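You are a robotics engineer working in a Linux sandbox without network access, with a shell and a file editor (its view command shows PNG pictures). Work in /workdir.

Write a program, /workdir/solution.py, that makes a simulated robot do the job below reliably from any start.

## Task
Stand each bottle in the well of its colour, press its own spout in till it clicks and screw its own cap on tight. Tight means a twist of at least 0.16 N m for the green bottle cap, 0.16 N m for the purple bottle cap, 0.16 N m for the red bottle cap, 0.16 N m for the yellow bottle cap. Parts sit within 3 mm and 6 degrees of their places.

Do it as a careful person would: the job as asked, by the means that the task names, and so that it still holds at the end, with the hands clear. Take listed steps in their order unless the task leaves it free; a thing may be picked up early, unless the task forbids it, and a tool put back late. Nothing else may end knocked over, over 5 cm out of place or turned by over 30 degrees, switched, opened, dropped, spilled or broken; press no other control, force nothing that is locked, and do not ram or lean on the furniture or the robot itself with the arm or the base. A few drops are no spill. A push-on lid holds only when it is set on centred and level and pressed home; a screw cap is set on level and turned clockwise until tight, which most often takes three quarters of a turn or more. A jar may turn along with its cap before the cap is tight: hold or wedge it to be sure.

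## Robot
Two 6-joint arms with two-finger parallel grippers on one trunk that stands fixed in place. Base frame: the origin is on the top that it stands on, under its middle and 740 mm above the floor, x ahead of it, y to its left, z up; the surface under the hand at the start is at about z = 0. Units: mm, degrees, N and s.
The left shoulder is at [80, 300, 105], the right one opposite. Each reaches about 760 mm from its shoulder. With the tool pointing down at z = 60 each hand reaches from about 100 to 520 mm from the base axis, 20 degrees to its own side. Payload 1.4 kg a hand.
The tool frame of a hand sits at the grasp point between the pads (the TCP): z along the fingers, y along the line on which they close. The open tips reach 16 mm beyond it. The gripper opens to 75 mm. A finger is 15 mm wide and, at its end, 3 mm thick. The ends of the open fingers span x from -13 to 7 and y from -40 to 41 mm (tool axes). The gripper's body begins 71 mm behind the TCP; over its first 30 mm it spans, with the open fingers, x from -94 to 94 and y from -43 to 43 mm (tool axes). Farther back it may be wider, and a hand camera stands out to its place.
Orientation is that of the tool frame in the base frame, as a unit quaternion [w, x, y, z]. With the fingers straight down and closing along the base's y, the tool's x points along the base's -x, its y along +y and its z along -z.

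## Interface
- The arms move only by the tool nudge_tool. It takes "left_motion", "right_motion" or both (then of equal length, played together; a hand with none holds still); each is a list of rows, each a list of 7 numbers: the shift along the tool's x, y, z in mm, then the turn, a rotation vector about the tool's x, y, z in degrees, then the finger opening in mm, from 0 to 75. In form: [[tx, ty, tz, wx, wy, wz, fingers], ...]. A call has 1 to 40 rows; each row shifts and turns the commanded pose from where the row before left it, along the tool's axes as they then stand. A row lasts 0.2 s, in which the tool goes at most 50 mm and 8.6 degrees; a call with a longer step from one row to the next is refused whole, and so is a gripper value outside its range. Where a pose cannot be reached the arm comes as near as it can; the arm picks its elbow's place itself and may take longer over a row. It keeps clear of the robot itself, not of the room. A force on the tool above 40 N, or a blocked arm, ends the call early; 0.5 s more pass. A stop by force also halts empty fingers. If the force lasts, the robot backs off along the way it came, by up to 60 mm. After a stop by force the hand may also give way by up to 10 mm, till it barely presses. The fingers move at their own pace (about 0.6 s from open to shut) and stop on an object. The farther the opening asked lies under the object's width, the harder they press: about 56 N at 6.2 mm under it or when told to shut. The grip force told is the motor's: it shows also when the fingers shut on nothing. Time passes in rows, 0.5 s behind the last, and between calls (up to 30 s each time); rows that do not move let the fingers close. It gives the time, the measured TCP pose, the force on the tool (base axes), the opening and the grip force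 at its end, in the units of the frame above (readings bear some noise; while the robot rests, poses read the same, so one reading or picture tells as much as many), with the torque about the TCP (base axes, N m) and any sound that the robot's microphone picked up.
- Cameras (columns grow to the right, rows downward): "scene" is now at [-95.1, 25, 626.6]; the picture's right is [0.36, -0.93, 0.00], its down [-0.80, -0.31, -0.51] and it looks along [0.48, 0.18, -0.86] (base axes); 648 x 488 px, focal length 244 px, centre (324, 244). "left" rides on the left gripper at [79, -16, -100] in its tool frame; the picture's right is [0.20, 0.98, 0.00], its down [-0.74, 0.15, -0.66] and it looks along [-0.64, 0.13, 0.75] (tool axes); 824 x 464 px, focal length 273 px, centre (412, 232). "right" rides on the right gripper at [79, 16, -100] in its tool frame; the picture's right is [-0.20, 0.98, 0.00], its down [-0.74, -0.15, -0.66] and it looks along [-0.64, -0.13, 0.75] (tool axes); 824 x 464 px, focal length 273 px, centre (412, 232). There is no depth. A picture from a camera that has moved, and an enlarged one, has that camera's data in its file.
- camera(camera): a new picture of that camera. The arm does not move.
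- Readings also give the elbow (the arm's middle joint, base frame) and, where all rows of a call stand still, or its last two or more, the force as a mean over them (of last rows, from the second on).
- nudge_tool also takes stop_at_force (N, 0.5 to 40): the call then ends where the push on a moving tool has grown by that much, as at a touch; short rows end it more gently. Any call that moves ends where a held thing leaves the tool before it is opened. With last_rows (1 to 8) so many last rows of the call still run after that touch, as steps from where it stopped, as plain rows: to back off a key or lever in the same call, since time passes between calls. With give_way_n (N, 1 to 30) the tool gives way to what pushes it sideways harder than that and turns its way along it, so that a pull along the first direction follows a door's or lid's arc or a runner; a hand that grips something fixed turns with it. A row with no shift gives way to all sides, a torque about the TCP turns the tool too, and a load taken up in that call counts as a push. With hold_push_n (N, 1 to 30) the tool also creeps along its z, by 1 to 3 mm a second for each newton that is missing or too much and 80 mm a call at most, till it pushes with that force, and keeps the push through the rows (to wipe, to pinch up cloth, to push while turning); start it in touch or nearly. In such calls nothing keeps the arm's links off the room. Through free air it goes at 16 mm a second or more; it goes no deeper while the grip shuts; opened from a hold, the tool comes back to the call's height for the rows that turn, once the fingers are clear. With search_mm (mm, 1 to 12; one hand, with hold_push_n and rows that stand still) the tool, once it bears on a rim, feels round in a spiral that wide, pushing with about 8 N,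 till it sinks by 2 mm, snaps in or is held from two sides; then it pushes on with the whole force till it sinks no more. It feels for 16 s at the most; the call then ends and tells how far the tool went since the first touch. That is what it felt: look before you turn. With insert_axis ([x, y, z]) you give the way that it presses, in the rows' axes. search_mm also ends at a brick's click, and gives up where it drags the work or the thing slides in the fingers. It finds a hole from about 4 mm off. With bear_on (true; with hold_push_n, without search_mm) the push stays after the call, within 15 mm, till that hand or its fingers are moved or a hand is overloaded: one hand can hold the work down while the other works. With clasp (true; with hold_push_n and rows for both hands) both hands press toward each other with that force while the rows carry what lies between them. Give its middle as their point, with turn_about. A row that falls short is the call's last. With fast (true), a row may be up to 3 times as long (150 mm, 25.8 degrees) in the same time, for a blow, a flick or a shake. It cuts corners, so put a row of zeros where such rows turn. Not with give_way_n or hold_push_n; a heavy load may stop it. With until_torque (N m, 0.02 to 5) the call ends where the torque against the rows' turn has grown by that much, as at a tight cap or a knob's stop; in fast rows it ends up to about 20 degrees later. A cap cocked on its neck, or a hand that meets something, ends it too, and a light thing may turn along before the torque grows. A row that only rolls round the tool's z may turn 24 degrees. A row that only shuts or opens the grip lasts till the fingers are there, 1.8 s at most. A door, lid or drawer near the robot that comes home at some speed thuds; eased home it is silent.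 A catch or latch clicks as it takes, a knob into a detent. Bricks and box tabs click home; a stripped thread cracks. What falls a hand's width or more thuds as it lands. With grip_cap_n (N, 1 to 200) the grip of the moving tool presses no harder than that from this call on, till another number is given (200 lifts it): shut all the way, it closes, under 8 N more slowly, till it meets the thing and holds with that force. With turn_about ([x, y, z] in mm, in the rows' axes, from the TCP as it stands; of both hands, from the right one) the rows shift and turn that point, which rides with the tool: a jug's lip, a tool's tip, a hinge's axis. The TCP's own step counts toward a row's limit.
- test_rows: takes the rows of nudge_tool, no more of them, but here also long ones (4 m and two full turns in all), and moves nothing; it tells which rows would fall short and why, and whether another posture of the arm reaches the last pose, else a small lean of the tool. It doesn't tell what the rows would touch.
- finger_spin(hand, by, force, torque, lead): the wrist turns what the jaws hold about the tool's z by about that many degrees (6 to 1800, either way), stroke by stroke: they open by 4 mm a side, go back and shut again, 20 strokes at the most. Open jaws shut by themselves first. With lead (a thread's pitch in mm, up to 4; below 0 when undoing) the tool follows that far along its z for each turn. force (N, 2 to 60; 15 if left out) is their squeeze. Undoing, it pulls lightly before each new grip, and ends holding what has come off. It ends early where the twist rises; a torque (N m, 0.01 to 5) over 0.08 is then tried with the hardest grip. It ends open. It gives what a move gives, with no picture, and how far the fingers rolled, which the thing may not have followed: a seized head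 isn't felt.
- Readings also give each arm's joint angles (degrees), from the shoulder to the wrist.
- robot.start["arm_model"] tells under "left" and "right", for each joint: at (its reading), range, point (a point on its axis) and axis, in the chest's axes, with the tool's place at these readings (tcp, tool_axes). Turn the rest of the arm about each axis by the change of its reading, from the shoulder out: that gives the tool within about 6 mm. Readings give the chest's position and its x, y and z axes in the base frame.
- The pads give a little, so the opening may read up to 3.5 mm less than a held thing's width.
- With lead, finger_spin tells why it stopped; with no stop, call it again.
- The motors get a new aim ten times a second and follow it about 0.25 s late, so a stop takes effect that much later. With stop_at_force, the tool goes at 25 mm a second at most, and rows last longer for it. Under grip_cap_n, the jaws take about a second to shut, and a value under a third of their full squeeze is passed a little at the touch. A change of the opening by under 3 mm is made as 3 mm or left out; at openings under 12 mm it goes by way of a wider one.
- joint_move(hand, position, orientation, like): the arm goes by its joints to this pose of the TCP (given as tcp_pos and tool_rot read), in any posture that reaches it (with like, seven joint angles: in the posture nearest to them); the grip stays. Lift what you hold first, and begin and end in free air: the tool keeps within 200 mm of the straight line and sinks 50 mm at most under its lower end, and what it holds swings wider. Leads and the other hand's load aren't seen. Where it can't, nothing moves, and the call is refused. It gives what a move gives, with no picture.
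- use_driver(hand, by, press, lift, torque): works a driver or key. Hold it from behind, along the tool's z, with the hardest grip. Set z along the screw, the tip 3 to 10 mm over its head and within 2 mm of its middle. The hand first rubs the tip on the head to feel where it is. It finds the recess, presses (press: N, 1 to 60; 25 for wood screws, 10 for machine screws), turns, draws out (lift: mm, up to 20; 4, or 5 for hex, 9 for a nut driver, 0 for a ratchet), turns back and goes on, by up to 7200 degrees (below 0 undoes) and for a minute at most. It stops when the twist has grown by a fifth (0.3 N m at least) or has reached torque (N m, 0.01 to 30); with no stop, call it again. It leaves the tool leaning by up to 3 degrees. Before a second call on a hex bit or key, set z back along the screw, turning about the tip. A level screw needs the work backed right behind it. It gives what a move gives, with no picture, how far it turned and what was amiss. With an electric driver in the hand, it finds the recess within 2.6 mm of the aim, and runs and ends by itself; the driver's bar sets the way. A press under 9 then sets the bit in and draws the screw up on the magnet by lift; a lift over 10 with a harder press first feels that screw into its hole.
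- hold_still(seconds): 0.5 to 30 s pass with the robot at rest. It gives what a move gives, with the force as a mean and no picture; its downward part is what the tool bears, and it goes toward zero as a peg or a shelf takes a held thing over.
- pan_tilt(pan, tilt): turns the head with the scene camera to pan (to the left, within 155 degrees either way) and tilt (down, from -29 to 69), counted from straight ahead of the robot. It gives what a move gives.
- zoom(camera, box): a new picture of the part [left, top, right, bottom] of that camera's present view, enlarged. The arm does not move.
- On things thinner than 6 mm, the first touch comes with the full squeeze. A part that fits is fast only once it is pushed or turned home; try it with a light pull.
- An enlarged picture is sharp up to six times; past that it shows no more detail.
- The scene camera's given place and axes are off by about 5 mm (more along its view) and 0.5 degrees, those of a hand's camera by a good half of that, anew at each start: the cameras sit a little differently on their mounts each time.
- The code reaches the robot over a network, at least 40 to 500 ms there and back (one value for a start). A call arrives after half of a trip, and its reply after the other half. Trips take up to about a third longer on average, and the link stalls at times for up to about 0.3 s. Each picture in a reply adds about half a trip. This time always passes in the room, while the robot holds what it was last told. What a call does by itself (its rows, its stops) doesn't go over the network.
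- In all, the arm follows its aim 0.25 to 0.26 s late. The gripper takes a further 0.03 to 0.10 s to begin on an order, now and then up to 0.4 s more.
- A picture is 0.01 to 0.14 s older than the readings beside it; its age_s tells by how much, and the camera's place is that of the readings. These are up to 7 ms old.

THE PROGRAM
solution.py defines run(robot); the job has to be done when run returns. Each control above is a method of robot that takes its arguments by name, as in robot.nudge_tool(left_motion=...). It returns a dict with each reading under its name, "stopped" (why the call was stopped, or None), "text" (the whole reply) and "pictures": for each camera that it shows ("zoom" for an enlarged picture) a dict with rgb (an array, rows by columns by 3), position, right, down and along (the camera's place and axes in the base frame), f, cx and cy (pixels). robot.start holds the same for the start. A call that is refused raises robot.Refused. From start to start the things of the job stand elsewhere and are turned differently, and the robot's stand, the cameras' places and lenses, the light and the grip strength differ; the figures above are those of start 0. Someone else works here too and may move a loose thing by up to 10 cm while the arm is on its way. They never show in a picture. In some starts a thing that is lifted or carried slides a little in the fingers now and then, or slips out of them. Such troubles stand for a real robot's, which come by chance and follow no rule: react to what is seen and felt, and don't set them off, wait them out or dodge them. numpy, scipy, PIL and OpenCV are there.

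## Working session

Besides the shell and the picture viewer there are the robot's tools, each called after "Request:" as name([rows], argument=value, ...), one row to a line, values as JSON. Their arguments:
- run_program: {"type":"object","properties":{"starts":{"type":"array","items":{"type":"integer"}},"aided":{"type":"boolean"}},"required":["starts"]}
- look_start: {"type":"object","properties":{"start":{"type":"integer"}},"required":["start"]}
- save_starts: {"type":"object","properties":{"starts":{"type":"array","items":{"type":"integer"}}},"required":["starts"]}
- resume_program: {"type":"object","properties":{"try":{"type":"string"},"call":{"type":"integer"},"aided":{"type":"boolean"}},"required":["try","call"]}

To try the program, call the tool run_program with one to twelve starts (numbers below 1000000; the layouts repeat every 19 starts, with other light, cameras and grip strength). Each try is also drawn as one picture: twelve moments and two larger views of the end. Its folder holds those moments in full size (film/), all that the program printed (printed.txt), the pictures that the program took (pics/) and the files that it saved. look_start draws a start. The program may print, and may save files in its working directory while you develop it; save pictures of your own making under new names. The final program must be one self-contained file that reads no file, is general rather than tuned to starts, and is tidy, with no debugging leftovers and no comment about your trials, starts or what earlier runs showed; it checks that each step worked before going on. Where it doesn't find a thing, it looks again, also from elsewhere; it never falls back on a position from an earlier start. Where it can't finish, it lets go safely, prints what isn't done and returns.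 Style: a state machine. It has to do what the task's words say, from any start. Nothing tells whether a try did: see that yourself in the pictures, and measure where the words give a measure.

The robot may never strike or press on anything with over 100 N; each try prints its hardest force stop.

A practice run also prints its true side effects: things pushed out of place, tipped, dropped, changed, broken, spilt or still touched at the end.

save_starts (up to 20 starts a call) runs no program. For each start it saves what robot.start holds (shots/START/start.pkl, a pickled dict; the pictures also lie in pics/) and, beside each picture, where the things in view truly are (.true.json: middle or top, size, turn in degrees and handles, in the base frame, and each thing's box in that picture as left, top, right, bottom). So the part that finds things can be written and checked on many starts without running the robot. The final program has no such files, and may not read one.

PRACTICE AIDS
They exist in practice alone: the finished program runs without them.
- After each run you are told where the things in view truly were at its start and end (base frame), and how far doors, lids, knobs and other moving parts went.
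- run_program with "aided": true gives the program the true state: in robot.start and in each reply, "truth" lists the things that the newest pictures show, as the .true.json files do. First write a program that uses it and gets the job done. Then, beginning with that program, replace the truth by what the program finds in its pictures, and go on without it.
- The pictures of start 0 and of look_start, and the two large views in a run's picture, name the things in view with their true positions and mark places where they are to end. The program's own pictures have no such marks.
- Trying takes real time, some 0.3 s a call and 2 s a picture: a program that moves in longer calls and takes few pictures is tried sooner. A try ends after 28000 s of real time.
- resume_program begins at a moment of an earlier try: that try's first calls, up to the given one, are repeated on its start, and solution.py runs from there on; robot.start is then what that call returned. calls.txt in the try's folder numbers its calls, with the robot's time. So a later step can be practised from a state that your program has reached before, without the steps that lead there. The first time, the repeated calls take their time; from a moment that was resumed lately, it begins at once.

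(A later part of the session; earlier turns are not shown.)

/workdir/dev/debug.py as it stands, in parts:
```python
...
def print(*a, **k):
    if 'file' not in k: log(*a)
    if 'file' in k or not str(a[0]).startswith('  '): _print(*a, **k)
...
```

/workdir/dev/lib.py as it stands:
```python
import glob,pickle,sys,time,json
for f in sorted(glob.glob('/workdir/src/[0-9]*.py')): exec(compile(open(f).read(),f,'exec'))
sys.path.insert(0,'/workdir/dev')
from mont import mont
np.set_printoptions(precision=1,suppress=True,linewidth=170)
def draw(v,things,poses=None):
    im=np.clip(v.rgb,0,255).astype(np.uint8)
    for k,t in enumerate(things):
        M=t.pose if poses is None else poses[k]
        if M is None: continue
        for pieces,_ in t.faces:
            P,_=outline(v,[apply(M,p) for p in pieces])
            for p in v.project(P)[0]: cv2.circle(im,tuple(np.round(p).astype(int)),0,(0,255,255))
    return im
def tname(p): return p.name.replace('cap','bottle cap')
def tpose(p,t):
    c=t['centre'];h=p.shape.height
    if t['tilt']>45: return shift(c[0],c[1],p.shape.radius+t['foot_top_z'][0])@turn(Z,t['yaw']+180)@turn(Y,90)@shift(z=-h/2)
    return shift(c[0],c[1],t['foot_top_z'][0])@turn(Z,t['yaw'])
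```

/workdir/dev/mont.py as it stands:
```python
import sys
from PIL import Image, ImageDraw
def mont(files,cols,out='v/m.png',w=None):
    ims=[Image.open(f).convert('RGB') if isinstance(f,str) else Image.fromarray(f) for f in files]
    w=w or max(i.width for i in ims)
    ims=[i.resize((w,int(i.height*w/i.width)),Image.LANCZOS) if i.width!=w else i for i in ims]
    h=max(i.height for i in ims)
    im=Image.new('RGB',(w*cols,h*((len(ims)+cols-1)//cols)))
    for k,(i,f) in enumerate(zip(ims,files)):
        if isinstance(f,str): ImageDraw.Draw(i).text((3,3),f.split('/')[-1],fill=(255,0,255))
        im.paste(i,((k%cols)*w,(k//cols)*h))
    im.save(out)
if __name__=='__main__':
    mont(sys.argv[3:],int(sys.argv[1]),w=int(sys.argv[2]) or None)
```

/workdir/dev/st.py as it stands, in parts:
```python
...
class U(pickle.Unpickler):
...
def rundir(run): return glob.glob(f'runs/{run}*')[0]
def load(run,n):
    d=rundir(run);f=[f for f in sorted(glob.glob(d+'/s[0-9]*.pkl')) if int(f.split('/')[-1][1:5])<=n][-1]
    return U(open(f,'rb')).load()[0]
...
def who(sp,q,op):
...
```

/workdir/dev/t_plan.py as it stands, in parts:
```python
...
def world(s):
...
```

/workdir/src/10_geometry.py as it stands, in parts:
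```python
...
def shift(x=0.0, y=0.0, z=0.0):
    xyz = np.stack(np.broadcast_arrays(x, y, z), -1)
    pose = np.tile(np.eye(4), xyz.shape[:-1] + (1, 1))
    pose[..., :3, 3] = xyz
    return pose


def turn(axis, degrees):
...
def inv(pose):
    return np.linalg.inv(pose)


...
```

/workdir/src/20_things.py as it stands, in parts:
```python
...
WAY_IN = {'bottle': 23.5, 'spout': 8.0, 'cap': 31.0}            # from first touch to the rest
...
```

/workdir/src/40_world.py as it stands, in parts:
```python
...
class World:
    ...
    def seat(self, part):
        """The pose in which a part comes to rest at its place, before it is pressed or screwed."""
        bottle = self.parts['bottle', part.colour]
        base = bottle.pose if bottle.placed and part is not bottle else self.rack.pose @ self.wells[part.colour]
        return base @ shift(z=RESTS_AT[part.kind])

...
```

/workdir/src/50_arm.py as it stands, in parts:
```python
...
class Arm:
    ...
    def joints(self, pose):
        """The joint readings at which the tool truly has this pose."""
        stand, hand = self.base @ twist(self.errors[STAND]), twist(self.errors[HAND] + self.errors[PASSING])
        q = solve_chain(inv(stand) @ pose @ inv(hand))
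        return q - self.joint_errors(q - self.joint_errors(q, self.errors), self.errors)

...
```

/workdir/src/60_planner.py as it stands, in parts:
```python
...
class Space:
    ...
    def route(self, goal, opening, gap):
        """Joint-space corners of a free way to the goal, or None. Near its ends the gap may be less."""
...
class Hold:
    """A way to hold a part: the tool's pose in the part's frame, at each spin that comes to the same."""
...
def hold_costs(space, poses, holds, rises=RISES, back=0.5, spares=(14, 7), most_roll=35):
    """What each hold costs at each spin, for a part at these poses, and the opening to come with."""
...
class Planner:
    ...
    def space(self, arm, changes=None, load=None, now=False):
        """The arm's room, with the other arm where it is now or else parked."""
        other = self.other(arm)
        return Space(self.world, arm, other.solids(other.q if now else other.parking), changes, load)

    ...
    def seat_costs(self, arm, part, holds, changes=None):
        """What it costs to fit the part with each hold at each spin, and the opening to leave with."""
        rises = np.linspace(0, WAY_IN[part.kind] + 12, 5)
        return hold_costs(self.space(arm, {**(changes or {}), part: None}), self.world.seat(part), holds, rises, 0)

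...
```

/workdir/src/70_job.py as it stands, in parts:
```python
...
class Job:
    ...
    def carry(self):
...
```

```bash
cd /workdir && cat dev/st.py dev/debug.py dev/ed.py dev/show.sh build.py; ls dev | tr '\n' ' '; ls runs | tail -30 | tr '\n' ' '; df -h /workdir | tail -1
```

```text
exec(open('dev/lib.py').read())
from PIL import Image
class Rob:
    start=None
class U(pickle.Unpickler):
    def persistent_load(s,i): return Rob() if i=='R' else globals()[i[1]]
def rundir(run): return glob.glob(f'runs/{run}*')[0]
def load(run,n):
    d=rundir(run);f=[f for f in sorted(glob.glob(d+'/s[0-9]*.pkl')) if int(f.split('/')[-1][1:5])<=n][-1]
    return U(open(f,'rb')).load()[0]
def picture(run,n):
    d=rundir(run);C=[int(l.split()[0]) for l in open(d+'/calls.txt') if l.split()[-1] in('camera','zoom')]
    F=sorted((f for f in glob.glob(d+'/pics/*.json') if 'true' not in f and '/000_' not in f),key=lambda f:int(f.split('/')[-1].split('_')[0]))
    f=F[C.index(n)];p=json.load(open(f));p['rgb']=np.array(Image.open(f[:-4]+'png').convert('RGB'));return p
def trace(run): return pickle.load(open(rundir(run)+'/trace.pkl','rb'))
def handview(arm,p):
    arm.reading=camera_pose(p)@inv(arm.given_mount);v=View(p,arm.white,arm.pose@arm.mount)
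    v.wipe(v.labels,[(finger_pieces(arm.width,-50),DARK|PLAIN)],arm.pose,1);return v
def who(sp,q,op):
    arm=sp.arm;fr=arm.frames(q[None]);hand=hand_spheres(arm.sign,op)
    if sp.load is not None:
        p=skin(sp.load.shape);hand=np.vstack([hand,np.column_stack([apply(sp.load.held,p[:,:3]),p[:,3]])])
    sph=(*LINK_SPHERES,hand);C=np.concatenate([apply(f,g[:,:3]) for f,g in zip(fr,sph)],1);R=np.vstack(sph)[:,3]
    S=sp.solids
    for s in S:
        sp.solids=[s];d=sp.distances(C,R)[0]
        if d.min()<12: print('    solid',s[0][:3,3],np.array(s[1]),'gap',d.min().round(1),'sphere',np.vstack(sph)[d.argmin()])
    sp.solids=S;print('   q',q,'clear',np.ravel(sp.clearances(q[None],op)),'gaps',sp.gaps(q[None],op))

# ================= DEV ONLY
import pickle, base64, zlib, time, traceback
np.set_printoptions(precision=1, suppress=True, linewidth=170)
LOG = open('log.txt', 'w'); G = dict(n=0, truth={}, job=None, pic=0)
def log(*a):
    print(f'[{G["n"]}]', *a, file=LOG); LOG.flush()
class Rob:
    def __init__(s, r): s.r = r; s.start = r.start; s.Refused = r.Refused
    def __getattr__(s, k):
        f = getattr(s.r, k)
        def g(**kw):
            G['n'] += 1
            r = f(**kw); G['last'] = r
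            for t in r.get('truth') or (): G['truth'][t['name']] = t
            if k in ('nudge_tool', 'joint_move'):
                h = 'left' if 'left_motion' in kw or kw.get('hand') == 'left' else 'right'
                G.setdefault('trace', []).append((G['n'], h, {a: b for a, b in kw.items()}, {a: b for a, b in r.items() if a not in ('pictures', 'truth')}))
                if r['stopped'] or any('out of reach' in key for key in r): log('STOP', r['stopped'], [(key, r[key]) for key in r if 'out of reach' in key])
                for key in r:
                    if 'sound' in key or 'hear' in key: log('SOUND', key, r[key])
            return r
        return g
def overlay(v, items, tag):
    im = np.clip(v.rgb, 0, 255).astype(np.uint8)
    for t, M in items:
        for pieces, _ in t.faces:
            P, _ = outline(v, [apply(M, p) for p in pieces])
            for p in v.project(P)[0]: cv2.circle(im, tuple(np.round(p).astype(int)), 0, (0, 255, 255))
    cv2.imwrite(f'd{G["n"]:04d}_{tag}.jpg', im[..., ::-1], [1, 92])
_fit = Fit.__init__
def _f(s, view, guesses, camera_covariance=np.diag(FIXED**2), reaches=(5, 3, 2, 1, 1), first=np.zeros(6)):
    _fit(s, view, guesses, camera_covariance, reaches, first)
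    if (reaches[-1] == 0.6 or reaches[0] == 6) and DEBUG:
        log('fit', s.step, np.sqrt(np.diag(s.covariance))[:3], ' '.join(f'{t.name}:{a:.2f}' + (str((M - M0)[:3, 3]) if t.held is not None else '') for (t, M0, _), M, a in zip(guesses, s.poses, s.agreement)))
        p, view.pose = view.pose, s.camera
        overlay(view, [(g[0], M) for g, M in zip(guesses, s.poses)], 'fit'); view.pose = p
Fit.__init__ = _f
_rec = World.record
def _r(s, view, part, pose):
    old = part.pose; _rec(s, view, part, pose)
    if old is None: log('found', part.name, part.middle, f'tilt {tilt(part.pose):.0f} ev {part.evidence:.2f}')
    elif old[:3, 2] @ part.pose[:3, 2] < 0.9 or norm(apply(old, part.shape.middle) - part.middle) > 12: log('changed', part.name, apply(old, part.shape.middle), part.middle, f'dot {old[:3, 2] @ part.pose[:3, 2]:.1f} ev {part.evidence:.2f}')
World.record = _r
class P(pickle.Pickler):
    def persistent_id(s, o): return 'R' if isinstance(o, Rob) else ('C', o.__name__) if isinstance(o, type) and globals().get(o.__name__) is o and o.__module__ == Job.__module__ else None
class U(pickle.Unpickler):
    def persistent_load(s, i): return G['rob'] if i == 'R' else globals()[i[1]]
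_step = Job.step
def _s(job, state):
    for a in job.arms: a.reply = {k: v for k, v in a.reply.items() if k not in ('pictures', 'truth', 'arm_model')}
    with open(f's{G["n"]:04d}_{state.__name__}.pkl', 'wb') as f: P(f).dump((job, state.__name__, G['n']))
    m = job.move; t0 = time.process_time()
    log('==', state.__name__, *([m.part.name, m.arm.side, 'stage' if m.goal is not None else '', f'cost {m.cost:.1f} w{m.hold.width} o{m.opening} pitch {tilt(m.tool) - 90:.0f}'] if m and state.__name__ in ('approach', 'grasp') else []), f't={G.get("last", {}).get("time", 0):.0f} cpu={t0:.0f}')
    if STOP(job, state.__name__): return None
    def wrapped():
        try: return state()
        except Exception as e:
            if not isinstance(e, Trouble): log(traceback.format_exc()); G['crashes'] = G.get('crashes', 0) + 1
            raise
    wrapped.__name__ = state.__name__
    if G.get('crashes', 0) > 1: return None
    return _step(job, wrapped)
Job.step = _s
_print = print
def print(*a, **k):
    if 'file' not in k: log(*a)
    if 'file' in k or not str(a[0]).startswith('  '): _print(*a, **k)
def run(robot):
    G['rob'] = r = Rob(robot)
    try:
        if RESUME:
            import io
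            job, name, G['n'] = U(io.BytesIO(zlib.decompress(base64.b64decode(RESUME)))).load()
            r.start = dict(robot.start, pictures={k: dict(rgb=np.zeros(s, np.uint8), f=f) for k, (s, f) in CAMS.items()})
            G['job'] = job
            for t in (job.world.rack, job.world.board, job.world.leaflet, *job.world.parts.values()):
                if not hasattr(t, 'tries'): t.tries = t.searches = 0
            for a in job.arms:
                if not hasattr(a, 'first_q'): a.first_q = np.array([0, 25, -16, 81, 0, 0.]); a.calibrations = 1
            if not hasattr(job, 'part'): job.part = job.move.part
            G['head'] = r.start['head pan, tilt'] = robot.start.get('head pan, tilt')
            state = getattr(job, FIRST or name)
            while state: state = job.step(state)
        else:
            G['job'] = job = Job(r); job.run()
    except Exception: _print(traceback.format_exc()[-1500:]); log(traceback.format_exc())
    pickle.dump(G.get('trace'), open('trace.pkl', 'wb'))
    _print('calls', G['n'], 'done', ''.join(p.colour[0] + p.kind[0] + ' ' for p in G['job'].world.parts.values() if p.done))
import glob
def sub(f,a,b,n=1):
    f=glob.glob(f'/workdir/src/{f}*')[0] if f[0].isdigit() else f
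    s=open(f).read();assert a in s,(f,a);open(f,'w').write(s.replace(a,b,n))
def between(f,a,b,new):
    f=glob.glob(f'/workdir/src/{f}*')[0] if f[0].isdigit() else f
    s=open(f).read();i=s.index(a);j=s.index(b,i) if b else len(s);open(f,'w').write(s[:i]+new+s[j:])
#!/bin/bash
# show.sh RUNPREFIX : condensed logs
for d in /workdir/runs/$1*; do echo "#### $d"; grep -v -E "\] fit |== (carry|choose|fit|grasp)|twist|step |SOUND heard snap|\]   (in|home|inspect|press) |^\[11\] found|held thing|until|torque" $d/log.txt | cut -c1-${2:-170}; done
"""build.py final | build.py [--stop EXPR] [--resume RUN CALL] [--first STATE] [--extra FILE] [--quiet]"""
import sys,glob,base64,zlib,json,argparse
ap=argparse.ArgumentParser();ap.add_argument('mode',nargs='?');ap.add_argument('--stop',default='False');ap.add_argument('--resume',nargs=2);ap.add_argument('--first');ap.add_argument('--extra');ap.add_argument('--quiet',action='store_true');a=ap.parse_args()
s=''.join(open(f).read() for f in sorted(glob.glob('/workdir/src/[0-9]*.py')))
if a.mode!='final':
    R=C=None
    if a.resume:
        d=glob.glob(f'/workdir/runs/{a.resume[0]}*')[0];f=sorted(glob.glob(f'{d}/s{int(a.resume[1]):04d}_*.pkl'));print(f);f=([g for g in f if a.first and a.first in g] or f)[0];R=base64.b64encode(zlib.compress(open(f,'rb').read())).decode()
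        st=d.split('start')[-1]
        d0=[x for x in sorted(glob.glob(f'/workdir/runs/*_start{st}')) if glob.glob(x+'/pics/000_scene.json')][0]
        C={k:((488,648,3) if k=='scene' else (464,824,3),json.load(open(f'{d0}/pics/000_{k}.json'))['f']) for k in('scene','left','right')}
    s+=open('/workdir/dev/debug.py').read()+f'\nDEBUG={not a.quiet}\nRESUME={R!r}\nCAMS={C!r}\nFIRST={a.first!r}\nSTOP=lambda job,state:({a.stop})\n'
    if a.extra: s+=open(a.extra).read()
open('/workdir/solution.py','w').write(s);compile(s,'s','exec')
ba.pkl ba.py c0.py collect.py debug.py ed.py err.py err2.py g0.py g1.py k0.py kin.py l0.py lib.py mont.py p1.py p2.py p3.py show.sh sol_023.py src_023 st.py t_b.py t_cap.py t_map.py t_mount.py t_plan.py t_plan2.py t_plan3.py t_survey.py vis.py x1.py x_cap.py x_far.py x_grid.py x_screw.py x_search.py 013_start6 014_start6 015_start6 016_start6 017_start6 018_start6 019_start6 020_start6 021_start6 022_start6 023_start0 023_start1 023_start16 023_start3 025_start21 025_start23 025_start24 025_start26 025_start27 025_start28 025_start30 025_start33 025_start34 025_start35 025_start36 025_start37 026_start8 027_start8 028_start8 029_start8 /dev/vda        252G  4.0G   78G   5% /
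```

```bash
cd /workdir && for s in 24 27 35; do dev/show.sh 025_start$s 150 | grep -v -E "== (screw|press|calibrate|lay_down)|found|wiggled" | head -70; done
```

```text
#### /workdir/runs/025_start24
[0] == fold t=0 cpu=1
[2] == survey t=9 cpu=1
[42] == approach purple bottle right  cost 2.1 w36 o50.0 pitch 59 t=0 cpu=18
[86] changed purple cap [469.8 -41.   15.9] [469.8 -41.2  15.8] dot -1.0 ev 0.01
[86] == approach red bottle left  cost 2.3 w36 o50.0 pitch 58 t=0 cpu=33
[126] == approach yellow bottle left  cost 2.4 w36 o50.0 pitch 69 t=0 cpu=40
[161] changed purple cap [470.4 -40.9  15.9] [484.9 -50.9  16. ] dot -0.3 ev 0.00
[164] changed purple cap [484.9 -50.9  16. ] [469.8 -40.7  16. ] dot -0.3 ev 0.19
[164] == approach green bottle left  cost 2.1 w36 o50.0 pitch 59 t=0 cpu=55
[167] changed purple cap [469.8 -40.7  16. ] [469.1 -42.1  15.9] dot -1.0 ev 1.15
[208] == approach purple spout right  cost 4.7 w20.4 o34.4 pitch 70 t=0 cpu=59
[257] Traceback (most recent call last):
  File "solution.py", line 1914, in wrapped
    try: return state()
                ~~~~~^^
  File "solution.py", line 1773, in press
    if not arm.command([q + arm.lead_for(q, [0, 0, -force])] * 3) or 'snap' in arm.heard:
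           ~~~~~~~~~~~^^^^^^^^^^^^^^^^^^^^^^^^^^^^^^^^^^^^^^^^^^^
  File "solution.py", line 901, in command
    self.note(self.robot.nudge_tool(**{self.side + '_motion': rows[first:first + 40]}, **options))
              ~~~~~~~~~~~~~~~~~~~~~^^^^^^^^^^^^^^^^^^^^^^^^^^^^^^^^^^^^^^^^^^^^^^^^^^^^^^^^^^^^^^
  File "solution.py", line 1871, in g
    r = f(**kw); G['last'] = r
    return self._answer()
           ~~~~~~~~~~~~^^
Refused: row 1 steps farther than a row can; nothing moved

[257] press: row 1 steps farther than a row can; nothing moved
[257] == recover t=482 cpu=74
[282] == approach red spout left  cost 4.7 w20.4 o34.4 pitch 70 t=0 cpu=79
[316] changed purple cap [469.1 -40.8  15.8] [475.  -53.3  16. ] dot -0.1 ev 0.00
[340] changed purple cap [475.  -53.3  16. ] [470.  -40.9  16. ] dot 0.1 ev 0.23
[340] == approach green spout left stage cost 15.6 w20.4 o36.4 pitch 61 t=0 cpu=86
[343] STOP None [('left hand out of reach, approached as far as the arm can', "row 40 (row 40: the arm would meet the robot's body; short by 9.0 mm an
[343] approach: the left arm was stopped: None
[343] == recover t=639 cpu=94
[349] == approach green spout left stage cost 16.5 w20.4 o36.4 pitch 48 t=0 cpu=102
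[352] changed purple cap [469.6 -40.8  16. ] [474.3 -42.8  16. ] dot -0.1 ev 0.00
[367] carry: the left arm has no free way
[367] == recover t=0 cpu=144
[369] carry: the left arm has no free way
[369] == recover t=729 cpu=180
[383] == approach green spout right  cost 4.9 w20.4 o34.4 pitch 80 t=0 cpu=203
[448] == approach yellow spout right stage cost 8.1 w20.4 o34.4 pitch 89 t=0 cpu=218
[451] changed purple cap [474.3 -42.8  16. ] [468.5 -41.5  16.1] dot 0.0 ev 1.27
[484] == approach yellow spout left  cost 4.5 w20.4 o34.4 pitch 69 t=0 cpu=224
[537] == approach yellow cap right  cost 4.1 w32 o46.0 pitch 72 t=0 cpu=227
[615] == approach purple cap right  cost 4.9 w32 o46.0 pitch 50 t=0 cpu=231
[724] fit: the purple cap does not go in
[724] == recover t=1474 cpu=235
[739] changed purple cap [ 208.5 -227.3   22. ] [ 199.9 -210.5   22.2] dot 1.0 ev 0.71
[741] == approach purple cap left  cost 2.6 w32 o46.0 pitch 39 t=0 cpu=244
[831] == approach red cap right  cost 3.7 w32 o46.0 pitch 69 t=0 cpu=247
[927] == approach green cap left  cost 5.7 w32 o56.0 pitch 75 t=0 cpu=253
[1015] == report t=2149 cpu=257
[1015] All bottles stand in their wells, with spouts in and caps tight.
#### /workdir/runs/025_start27
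[0] == fold t=0 cpu=1
[2] == survey t=9 cpu=1
[32] changed purple bottle [ 212.9 -118.3   43.9] [212.2 -91.4  18.2] dot -0.0 ev 0.00
[40] changed purple bottle [212.2 -91.4  18.2] [ 212.9 -117.3   44.1] dot -0.0 ev 0.00
[42] == approach purple spout right stage cost 10.0 w20.4 o34.4 pitch 62 t=0 cpu=21
[67] changed red cap [ 758.5 -322.9   15.8] [ 776.4 -326.1   15.9] dot 1.0 ev 0.38
[67] changed green spout [572.6 -79.9  10.1] [567.3 -81.6  10.3] dot -0.5 ev 0.00
[69] == approach purple bottle left  cost 2.1 w36 o50.0 pitch 70 t=0 cpu=44
[72] changed red spout [ 658.5 -531.8   10.2] [ 649.1 -531.8   10.3] dot -0.6 ev 0.00
[183] fit: the purple bottle does not go in
[183] == recover t=418 cpu=48
[197] changed red spout [ 658.7 -539.4   10.3] [ 648.1 -520.9   10.3] dot 0.9 ev 0.00
[199] == approach green bottle right  cost 2.2 w36 o50.0 pitch 68 t=0 cpu=55
[240] == approach purple bottle left  cost 2.3 w36 o50.0 pitch 69 t=0 cpu=58
[283] == approach red bottle right  cost 2.3 w36 o50.0 pitch 68 t=0 cpu=61
[320] == approach yellow bottle right  cost 3.4 w36 o50.0 pitch 48 t=0 cpu=67
[358] == approach purple spout left  cost 4.3 w20.4 o34.4 pitch 71 t=0 cpu=70
[411] == approach yellow spout left  cost 8.0 w20.4 o36.4 pitch 68 t=0 cpu=73
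[470] Traceback (most recent call last):
  File "solution.py", line 1914, in wrapped
    try: return state()
                ~~~~~^^
  File "solution.py", line 1773, in press
    if not arm.command([q + arm.lead_for(q, [0, 0, -force])] * 3) or 'snap' in arm.heard:
           ~~~~~~~~~~~^^^^^^^^^^^^^^^^^^^^^^^^^^^^^^^^^^^^^^^^^^^
  File "solution.py", line 901, in command
    self.note(self.robot.nudge_tool(**{self.side + '_motion': rows[first:first + 40]}, **options))
              ~~~~~~~~~~~~~~~~~~~~~^^^^^^^^^^^^^^^^^^^^^^^^^^^^^^^^^^^^^^^^^^^^^^^^^^^^^^^^^^^^^^
  File "solution.py", line 1871, in g
    r = f(**kw); G['last'] = r
    return self._answer()
           ~~~~~~~~~~~~^^
Refused: row 1 steps farther than a row can; nothing moved

[470] press: row 1 steps farther than a row can; nothing moved
[470] == recover t=940 cpu=79
[500] == approach red spout right  cost 8.3 w20.4 o34.4 pitch 50 t=0 cpu=81
[503] changed red spout [ 650.1 -528.4   10.4] [ 661.5 -532.2   10.2] dot -0.7 ev 0.00
[503] approach: the red spout cannot be taken as planned
[503] == recover t=0 cpu=91
[505] changed red spout [ 661.8 -532.5   10.2] [ 727.7 -570.3   10.3] dot -0.7 ev 0.00
[507] changed red spout [ 727.7 -570.3   10.3] [ 658.4 -531.5   10.3] dot -0.7 ev 0.00
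[507] == approach green spout right  cost 13.4 w20.4 o36.4 pitch 69 t=0 cpu=97
[510] changed green spout [566.3 -86.   10.3] [570.4 -80.3  10.3] dot -0.9 ev 0.00
[510] approach: the green spout cannot be taken as planned
[510] == recover t=0 cpu=109
[514] changed red cap [ 758.  -322.7   16.2] [ 742.7 -315.    16. ] dot 1.0 ev 1.10
[516] == approach green spout left stage cost 11.4 w32 o46.0 pitch 45 t=0 cpu=125
[550] == approach green spout left  cost 4.1 w20.4 o34.4 pitch 70 t=0 cpu=140
[597] == approach red spout right stage cost 10.2 w20.4 o34.4 pitch 40 t=0 cpu=146
[600] changed red cap [ 758.2 -322.7   15.7] [ 749.1 -330.9   15.6] dot 1.0 ev 1.32
[603] changed red spout [ 658.6 -531.7   10. ] [ 648.3 -592.9   10.3] dot 0.9 ev 0.00
[605] approach: the red spout is gone
[605] == recover t=0 cpu=157
[609] changed red cap [ 757.2 -323.4   15.5] [ 769.  -314.6   15.8] dot 1.0 ev 1.47
[611] == approach red spout right stage cost 12.9 w13.5 o27.5 pitch 45 t=0 cpu=165
[648] changed red spout [261.3 148.4  10.3] [275.9 153.2  10.4] dot 0.9 ev 0.00
[651] == approach red spout left  cost 4.5 w20.4 o34.4 pitch 70 t=0 cpu=185
[712] == approach green cap right  cost 5.3 w32 o46.0 pitch 50 t=0 cpu=189
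[811] == approach yellow cap right  cost 5.9 w32 o46.0 pitch 62 t=0 cpu=193
[908] == approach purple cap right  cost 6.7 w32 o56.0 pitch 60 t=0 cpu=197
[1080] == approach red cap right stage cost 12.7 w32 o56.0 pitch 37 t=0 cpu=204
[1086] changed red cap [ 761.6 -323.6   16.3] [ 775.8 -327.1   17. ] dot -1.0 ev 0.48
[1086] approach: the red cap cannot be taken as planned
[1086] == recover t=0 cpu=214
[1090] changed red cap [ 770.3 -326.9   17.1] [ 760.  -324.2   16.9] dot -1.0 ev 0.25
#### /workdir/runs/025_start35
[0] == fold t=0 cpu=1
[2] == survey t=10 cpu=1
[11] == search t=0 cpu=2
[47] changed yellow spout [360.8 214.8  10.3] [371.  223.6  10.3] dot 1.0 ev 0.00
[47] changed red bottle [360.  282.4  44. ] [366.9 292.3  44. ] dot 1.0 ev 0.00
[62] calibrate: the right camera does not make out the rack
[62] == recover t=0 cpu=14
[63] calibrate: the right camera does not make out the rack
[63] == recover t=0 cpu=15
[64] == approach green spout left stage cost 17.8 w10 o17.0 pitch 90 t=0 cpu=23
[95] == approach green bottle left  cost 2.3 w36 o50.0 pitch 69 t=0 cpu=27
[143] == approach purple bottle left  cost 2.3 w36 o50.0 pitch 69 t=0 cpu=31
[186] == approach yellow bottle left  cost 2.5 w36 o50.0 pitch 67 t=0 cpu=39
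[226] == approach red bottle left  cost 2.7 w36 o50.0 pitch 68 t=0 cpu=43
[259] == approach green spout left  cost 5.4 w20.4 o34.4 pitch 49 t=0 cpu=47
[316] == approach purple spout left  cost 6.5 w20.4 o34.4 pitch 71 t=0 cpu=50
[354] changed green cap [406.3 388.1  16.1] [394.2 394.9  16. ] dot -0.2 ev 0.09
[357] changed green cap [394.2 394.9  16. ] [402.3 378.   15.9] dot -0.2 ev 0.39
[374] == approach yellow spout left  cost 7.1 w20.4 o34.4 pitch 80 t=0 cpu=53
[423] changed green cap [401.8 378.1  15.9] [408.  389.2  15.9] dot 1.0 ev 0.46
[423] == approach red spout left stage cost 12.9 w32 o46.0 pitch 75 t=0 cpu=60
[452] changed red cap [470.  -92.7  15.4] [475.2 -81.8  15.9] dot 1.0 ev 1.41
[452] == approach red spout left  cost 5.6 w20.4 o34.4 pitch 60 t=0 cpu=62
[498] == approach yellow cap left  cost 4.1 w32 o46.0 pitch 61 t=0 cpu=65
[519] carry: the left arm has no free way
[519] == recover t=0 cpu=105
[521] carry: the left arm has no free way
[521] == recover t=986 cpu=139
[523] carry: the left arm has no free way
[523] == recover t=1020 cpu=168
[525] carry: the left arm has no free way
[525] == recover t=1053 cpu=201
[527] SOUND heard thud
[530] == approach green cap left  cost 5.7 w32 o46.0 pitch 71 t=0 cpu=213
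[616] changed red cap [468.  -94.4  15.7] [473.4 -83.6  15.9] dot 1.0 ev 1.58
[616] == approach yellow cap left  cost 6.9 w32 o46.0 pitch 71 t=0 cpu=217
[693] == approach purple cap left  cost 7.1 w32 o46.0 pitch 68 t=0 cpu=235
[697] approach: the purple cap is gone
[697] == recover t=0 cpu=235
[703] changed purple cap [310.7  20.7  16.1] [299.4  28.8  16.1] dot 1.0 ev 1.87
[703] changed red cap [473.  -83.7  15.9] [451.8 -79.4  16. ] dot 1.0 ev 0.90
[703] == approach purple cap left  cost 10.1 w32 o56.0 pitch 71 t=0 cpu=235
[707] changed purple cap [299.4  28.8  16.1] [311.6  21.   16.2] dot 1.0 ev 1.76
[707] approach: the purple cap cannot be taken as planned
[707] == recover t=0 cpu=236
[712] changed red cap [451.8 -79.4  16. ] [472.9 -83.8  15.9] dot 1.0 ev 1.16
[712] == approach purple cap left stage cost 7.3 w32 o46.0 pitch 89 t=0 cpu=239
[739] == approach purple cap left  cost 4.1 w32 o46.0 pitch 59 t=0 cpu=241
[829] changed red cap [475.8 -84.2  15.9] [452.2 -79.3  16. ] dot 1.0 ev 0.84
[829] == approach red cap left stage cost 10.0 w44 o58.0 pitch 55 t=0 cpu=249
[832] changed red cap [452.2 -79.3  16. ] [470.7 -93.7  16.1] dot 1.0 ev 1.71
[860] == approach red cap left  cost 4.1 w32 o46.0 pitch 59 t=0 cpu=251
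[941] == report t=2212 cpu=255
[941] All bottles stand in their wells, with spouts in and caps tight.
```

```bash
cd /workdir && sed -n 1,200p runs/025_start35/log.txt | grep -n "" | head -0; grep -E "^\[(69[3-9]|70[0-9])\]" runs/025_start35/log.txt | cut -c1-260; ls runs/025_start35 | grep -E "d0(69|70|51|52)"; cat > dev/t_way.py <<'E'
exec(open('dev/st.py').read())
import sys
for run,n in (('025_start35',519),('025_start24',367)):
    j=load(run,n-0)
    fs=[f for f in sorted(glob.glob(rundir(run)+'/s[0-9]*carry.pkl')) if int(f.split('/')[-1][1:5])<=n]
    j=U(open(fs[-1],'rb')).load()[0]
    m=j.move;arm=m.arm;part=m.part
    print(run,fs[-1],part.name,part.middle,arm.q)
    sp=j.planner.space(arm,load=part,now=True)
    who(sp,arm.q,arm.width)
    hold = Hold(m.hold.width, inv(part.held), m.hold.spins)
    if m.goal is None:
        goal, rise = j.world.seat(part), WAY_IN[part.kind] + 12
        costs, openings = j.planner.seat_costs(arm, part, [hold])
    else:
        goal, rise = m.goal, 25
        costs, openings = hold_costs(j.planner.space(arm), goal, [hold])
    spin=turn(Z, hold.spins[costs.argmin()])
    q=arm.joints(shift(z=rise) @ goal @ spin @ inv(part.held))
    print('goal',goal[:3,3]);who(sp,q,arm.width)
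    import time
    for gap in (25,14,8,3):
        t=time.time();print(gap,sp.route(q,arm.width,gap),time.time()-t)
E
python dev/t_way.py
```

```text
[693] fit [-0.2 -0.4 12.3  0.  -0.5 -0. ] [3.9 3.9 2.4] board:0.98
[693] == approach purple cap left  cost 7.1 w32 o46.0 pitch 68 t=0 cpu=235
[697] fit [-0.  0.  0.  0.  0. -0.] [0.8 0.8 0.8] board:1.00
[697] approach: the purple cap is gone
[697] == recover t=0 cpu=235
[701] found purple cap [311.1  20.6  16.1] tilt 90 ev 1.40
[701] fit [-0.3 -0.1 -0.6  0.1  0.   0. ] [0.6 0.7 0.3] rack:0.53 board:0.93 purple cap:0.57
[701] == choose t=0 cpu=235
[703] fit [0. 0. 0. 0. 0. 0.] [4. 4. 7.] 
[703] changed purple cap [310.7  20.7  16.1] [299.4  28.8  16.1] dot 1.0 ev 1.87
[703] changed red cap [473.  -83.7  15.9] [451.8 -79.4  16. ] dot 1.0 ev 0.90
[703] == approach purple cap left  cost 10.1 w32 o56.0 pitch 71 t=0 cpu=235
[707] changed purple cap [299.4  28.8  16.1] [311.6  21.   16.2] dot 1.0 ev 1.76
[707] fit [ 0.   0.  -0.4 -0.   0.   0. ] [0.8 0.8 0.5] purple cap:0.83
[707] approach: the purple cap cannot be taken as planned
[707] == recover t=0 cpu=236
d0519_fit.jpg
d0528_fit.jpg
d0690_fit.jpg
d0693_fit.jpg
d0697_fit.jpg
d0701_fit.jpg
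d0703_fit.jpg
d0707_fit.jpg
025_start35 runs/025_start35/s0519_carry.pkl yellow cap [ 67.  120.2  49.9] [-128.6   -1.7   42.5   65.2   19.4   52. ]
   q [-128.6   -1.7   42.5   65.2   19.4   52. ] clear [25.7 34.4] gaps [25.7]
goal [295.3 240.2  87.9]
   q [-45.  -17.4  29.7  76.6  54.9 -90.2] clear [ 16.2 130.2] gaps [16.2]
25 None 5.014220714569092
14 None 5.086991786956787
8 None 5.0830018520355225
3 None 4.973545074462891
025_start24 runs/025_start24/s0367_carry.pkl green spout [-2.  96.4 44.7] [-126.3  -25.2   54.5   49.3   41.5  -46. ]
   q [-126.3  -25.2   54.5   49.3   41.5  -46. ] clear [13.1 34.7] gaps [13.1]
goal [ 175.9 -203.6   10.3]
   q [-74.5  26.7   6.1  21.7   1.   -1.9] clear [28.5 25.6] gaps [25.6]
25 None 6.259579420089722
14 None 6.626152992248535
8 None 7.045112371444702
3 None 7.148123502731323
```

```bash
cd /workdir && python dev/mont.py 2 800 runs/025_start35/d0693_fit.jpg runs/025_start35/d0697_fit.jpg runs/025_start35/d0703_fit.jpg runs/025_start35/d0519_fit.jpg
```

```text
(no output)
```

View /workdir/v/m.png

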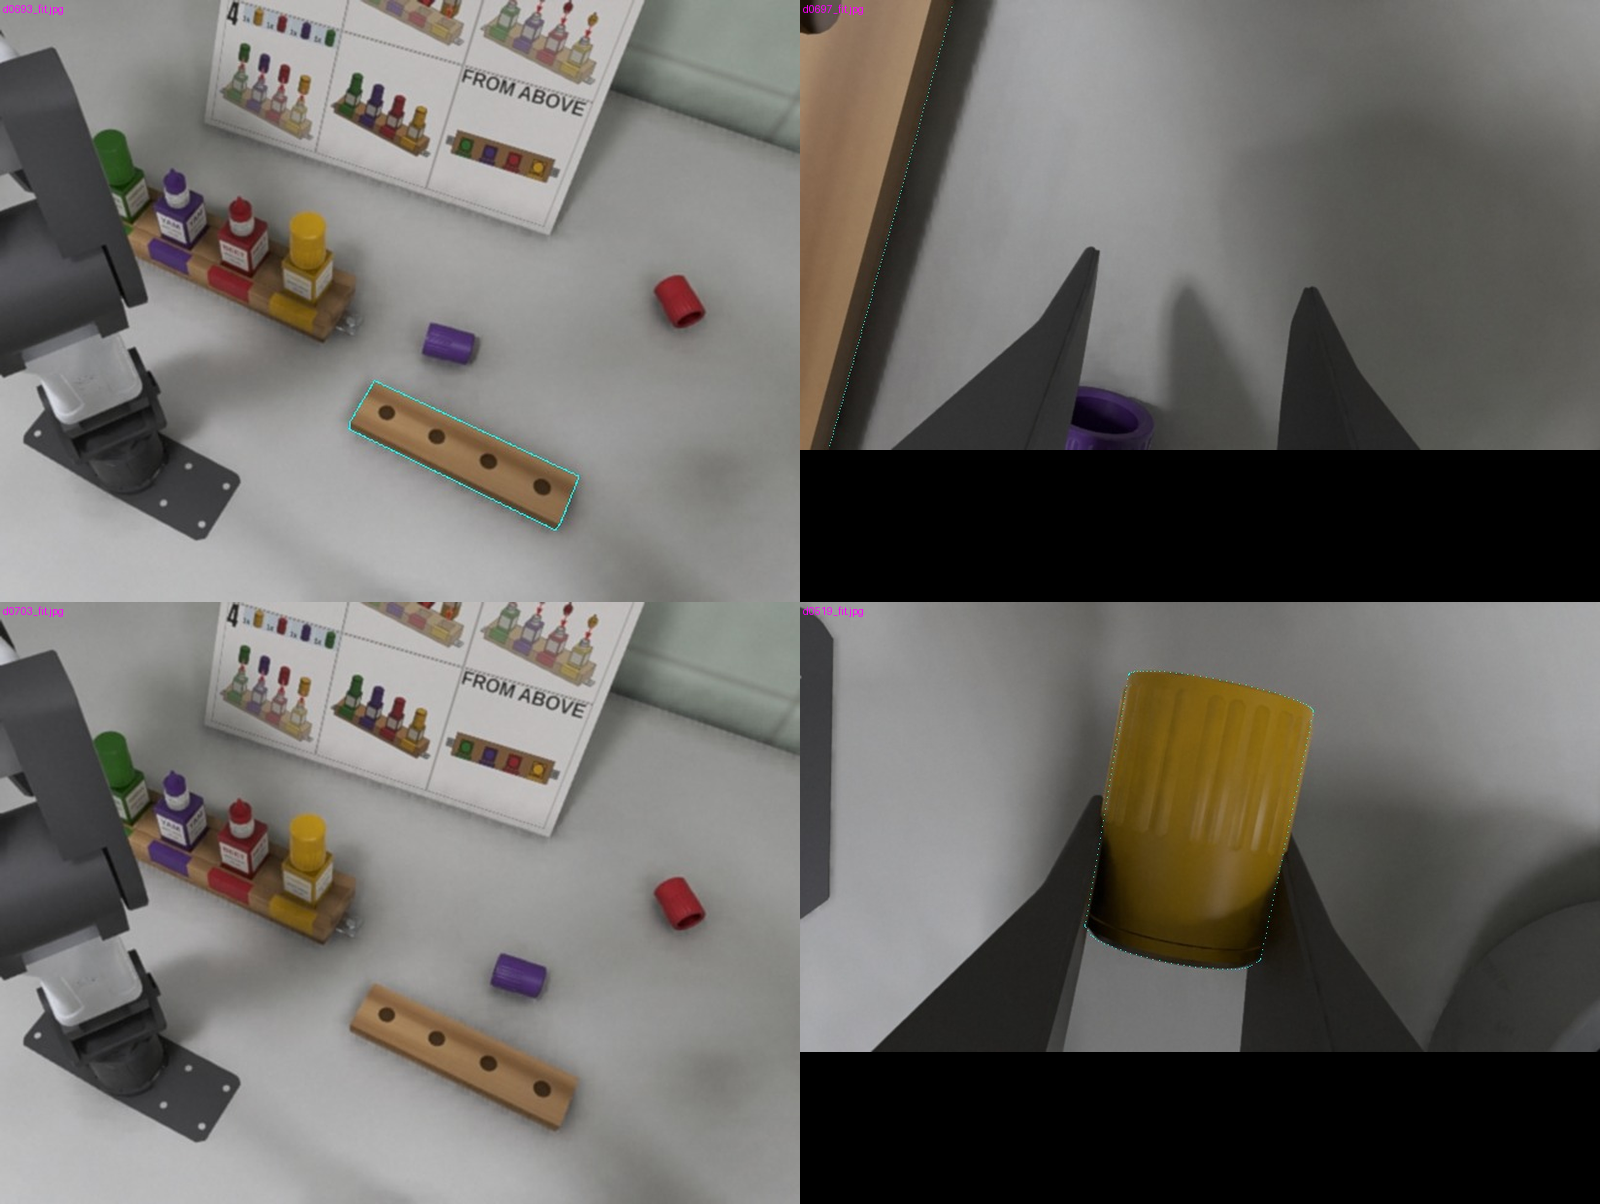

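```bash
cd /workdir && awk -F'[][]' '$2>=69 && $2<=200' runs/025_start27/log.txt | grep -v changed | cut -c1-200 | head -60; ls runs/025_start27 | grep -E "^d0(0[7-9]|1[0-9])" | tr '\n' ' '
```

```text
[69] fit [ 4.  -0.9  3.2  0.2  0.5 -0. ] [1.1 1.6 1.1] rack:0.39 board:0.66 purple bottle:0.52 red bottle:0.60 yellow bottle:0.61 green cap:0.81 purple cap:0.86 red cap:0.76 yellow cap:0.88 green spou
[69] == approach purple bottle left  cost 2.1 w36 o50.0 pitch 70 t=0 cpu=44
[72] fit [ 1.1  2.8  0.6 -0.3 -0.   0. ] [0.4 0.4 0.3] rack:0.69 board:0.92 purple bottle:0.83 green cap:0.70 red cap:0.72 yellow cap:0.85 red spout:0.78
[75] fit [ 0.8 -0.3  0.2  0.1  0.   0.1] [0.5 0.3 0.4] rack:0.41 board:0.96 purple bottle:0.88
[75] == grasp purple bottle left  cost 2.5 w36 o50.0 pitch 68 t=0 cpu=45
[88] fit [ 0. -0.  0.  0.  0.  0.] [0. 0. 0.] purple bottle:0.62[ 0.4 -0.1 -2.2]
[88] == carry t=0 cpu=46
[89] == fit t=232 cpu=46
[94] fit [-0.8 -0.5 -0.7 -0.   0.1 -0.3] [0.3 0.2 0.3] rack:0.45 green cap:0.86 purple cap:0.94 green spout:0.69 yellow spout:0.85
[95] fit [ 0. -0.  0.  0.  0.  0.] [0. 0. 0.] purple bottle:0.52[-2.8  0.2 -3.6]
[97] fit [-0.3 -0.1 -0.7 -0.   0.  -0.2] [0.3 0.2 0.3] rack:0.42 green cap:0.90 purple cap:0.95 green spout:0.61 yellow spout:0.84
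[102]   in 0 15.144718295216435 [ 0.7 -1.5 15.3] [0.0, -1.6, -0.3]
[103]   in 0 3.334275012526703 [ 0.8 -1.3  5.2] [0.8, -2.1, 1.0]
[104]   in 0 -5 [ 1.2 -1.6  4.5] [0.7, -1.4, 3.9]
[105]   wiggled [ 1.4 -1.1  4.7] [-1.1, 1.3, 0.1]
[111]   in -2.5 15.944695921827716 [-2.4  2.6 27.8] [3.9, -3.3, 5.3]
[112]   wiggled [-1.1  1.4 27.8] [-0.7, 2.4, 0.3]
[118]   in 2.5 15.831492355285832 [ 1.6 -1.5 14.8] [4.5, -6.1, 0.6]
[119]   in 2.5 2.7715831657638006 [ 1.6 -1.9  5.2] [0.1, -0.7, 0.5]
[120]   in 2.5 -5 [ 1.6 -1.1  4.7] [0.2, -1.0, 4.2]
[121]   wiggled [ 1.5 -0.9  4.8] [-1.2, 2.5, -0.4]
[123] fit [ 1.   0.5 -0.7  0.  -0.1  0.1] [0.3 0.2 0.3] rack:0.41 green cap:0.89 purple cap:0.99 green spout:0.58 yellow spout:0.86
[124] fit [ 0.  0.  0. -0.  0.  0.] [0. 0. 0.] purple bottle:0.46[ 0.1 -0.5 -4. ]
[128] fit [ 0.6  0.3 -0.4  0.1 -0.1  0.1] [0.3 0.2 0.3] rack:0.41 green cap:0.88 purple cap:1.01 green spout:0.65 yellow spout:0.91
[132]   in 0 15.73833968863223 [ 0.1 -0.3 18. ] [0.8, -1.9, 0.8]
[133]   in 0 6.031758435890374 [0.2 0.1 9.7] [-0.3, -1.2, -0.8]
[134]   in 0 -2.2765263347287217 [-0.1 -0.1  8. ] [2.6, -2.5, 3.7]
[135]   wiggled [-0.3 -0.2  8.1] [-1.5, 0.8, -0.3]
[141]   in -4.5 18.378667177780024 [-0.6  0.4 20.9] [1.8, -2.0, -0.6]
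[142]   in -4.5 8.880199980519087 [-0.9  0.3 12.4] [2.1, -3.0, 0.0]
[143]   in -4.5 0.3891421096227461 [-0.7  0.4  8.1] [2.0, -3.0, 1.5]
[144]   wiggled [-0.7  0.6  8. ] [0.0, -0.2, -0.8]
[150]   in 4.5 14.131893469818628 [ 1.8 -1.3 12.7] [1.1, -2.0, -0.5]
[151]   in 4.5 0.6532230395551082 [ 1.6 -0.4  8.3] [2.3, -4.5, 4.0]
[152]   wiggled [ 1.3 -0.6  7.9] [-1.7, 2.4, 0.3]
[156] fit [ 0.3  0.3 -0.3 -0.  -0.  -0. ] [0.3 0.2 0.3] rack:0.41 green cap:0.89 purple cap:0.93 green spout:0.61 yellow spout:0.86
[157] fit [ 0. -0.  0.  0.  0. -0.] [0. 0. 0.] purple bottle:0.44[-0.5 -0.2 -1.7]
[159] fit [ 0.2  0.1 -0.3  0.  -0.   0. ] [0.3 0.2 0.3] rack:0.43 green cap:0.89 purple cap:1.01 green spout:0.64 yellow spout:0.88
[165]   in -1.5 17.684461761695374 [-0.6  0.5 20. ] [1.1, -1.1, -0.7]
[166]   in -1.5 7.982086746236078 [-0.6  0.2 10.3] [2.2, -2.4, 1.5]
[167]   in -1.5 -1.731959066107386 [-0.9  0.4  9.9] [0.9, -1.9, 2.7]
[168]   wiggled [-0.4  0.6 10.1] [0.5, 0.5, 0.1]
[174]   in 1.5 14.6336593421414 [ 0.6 -0.6 16.1] [0.0, -0.2, 0.1]
[175]   in 1.5 4.12851925717645 [ 0.5  0.  10. ] [1.9, -1.7, 2.8]
[176]   wiggled [ 0.9 -0.5  9.8] [-1.5, 1.5, -0.1]
[182]   in -6.5 18.38877074824461 [-2.1  0.9 25.6] [-0.2, -0.4, -1.1]
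[183]   wiggled [-2.   0.9 24.4] [0.0, 0.7, -0.9]
[183] fit: the purple bottle does not go in
[183] == recover t=418 cpu=48
[185] == carry t=421 cpu=51
[186] == lay_down t=429 cpu=52
[187] fit [-0.  0. -0. -0. -0. -0.] [0. 0. 0.] purple bottle:0.42[0.1 0.3 2.1]
[197] fit [-0.4 -0.4  1.  -0.2  0.2  0.1] [0.5 0.3 0.5] rack:0.51 board:0.63 purple bottle:0.72 yellow cap:0.67 red spout:0.53 yellow spout:0.82
[197] == choose t=0 cpu=52
[199] fit [ 3.6 -1.4  3.4  0.3  0.5 -0. ] [1.1 1.6 1.1] rack:0.41 board:0.66 purple bottle:0.64 red bottle:0.57 yellow bottle:0.63 green cap:0.82 purple cap:0.87 red cap:0.75 yellow cap:0.91 green spo
[199] == approach green bottle right  cost 2.2 w36 o50.0 pitch 68 t=0 cpu=55
d0072_fit.jpg d0075_fit.jpg d0088_fit.jpg d0094_fit.jpg d0095_fit.jpg d0097_fit.jpg d0123_fit.jpg d0124_fit.jpg d0128_fit.jpg d0156_fit.jpg d0157_fit.jpg d0159_fit.jpg d0187_fit.jpg d0197_fit.jpg d0199_fit.jpg 
```

```bash
cd /workdir && python dev/mont.py 2 800 runs/025_start27/d0{088,095,124,157}_fit.jpg
```

```text
(no output)
```

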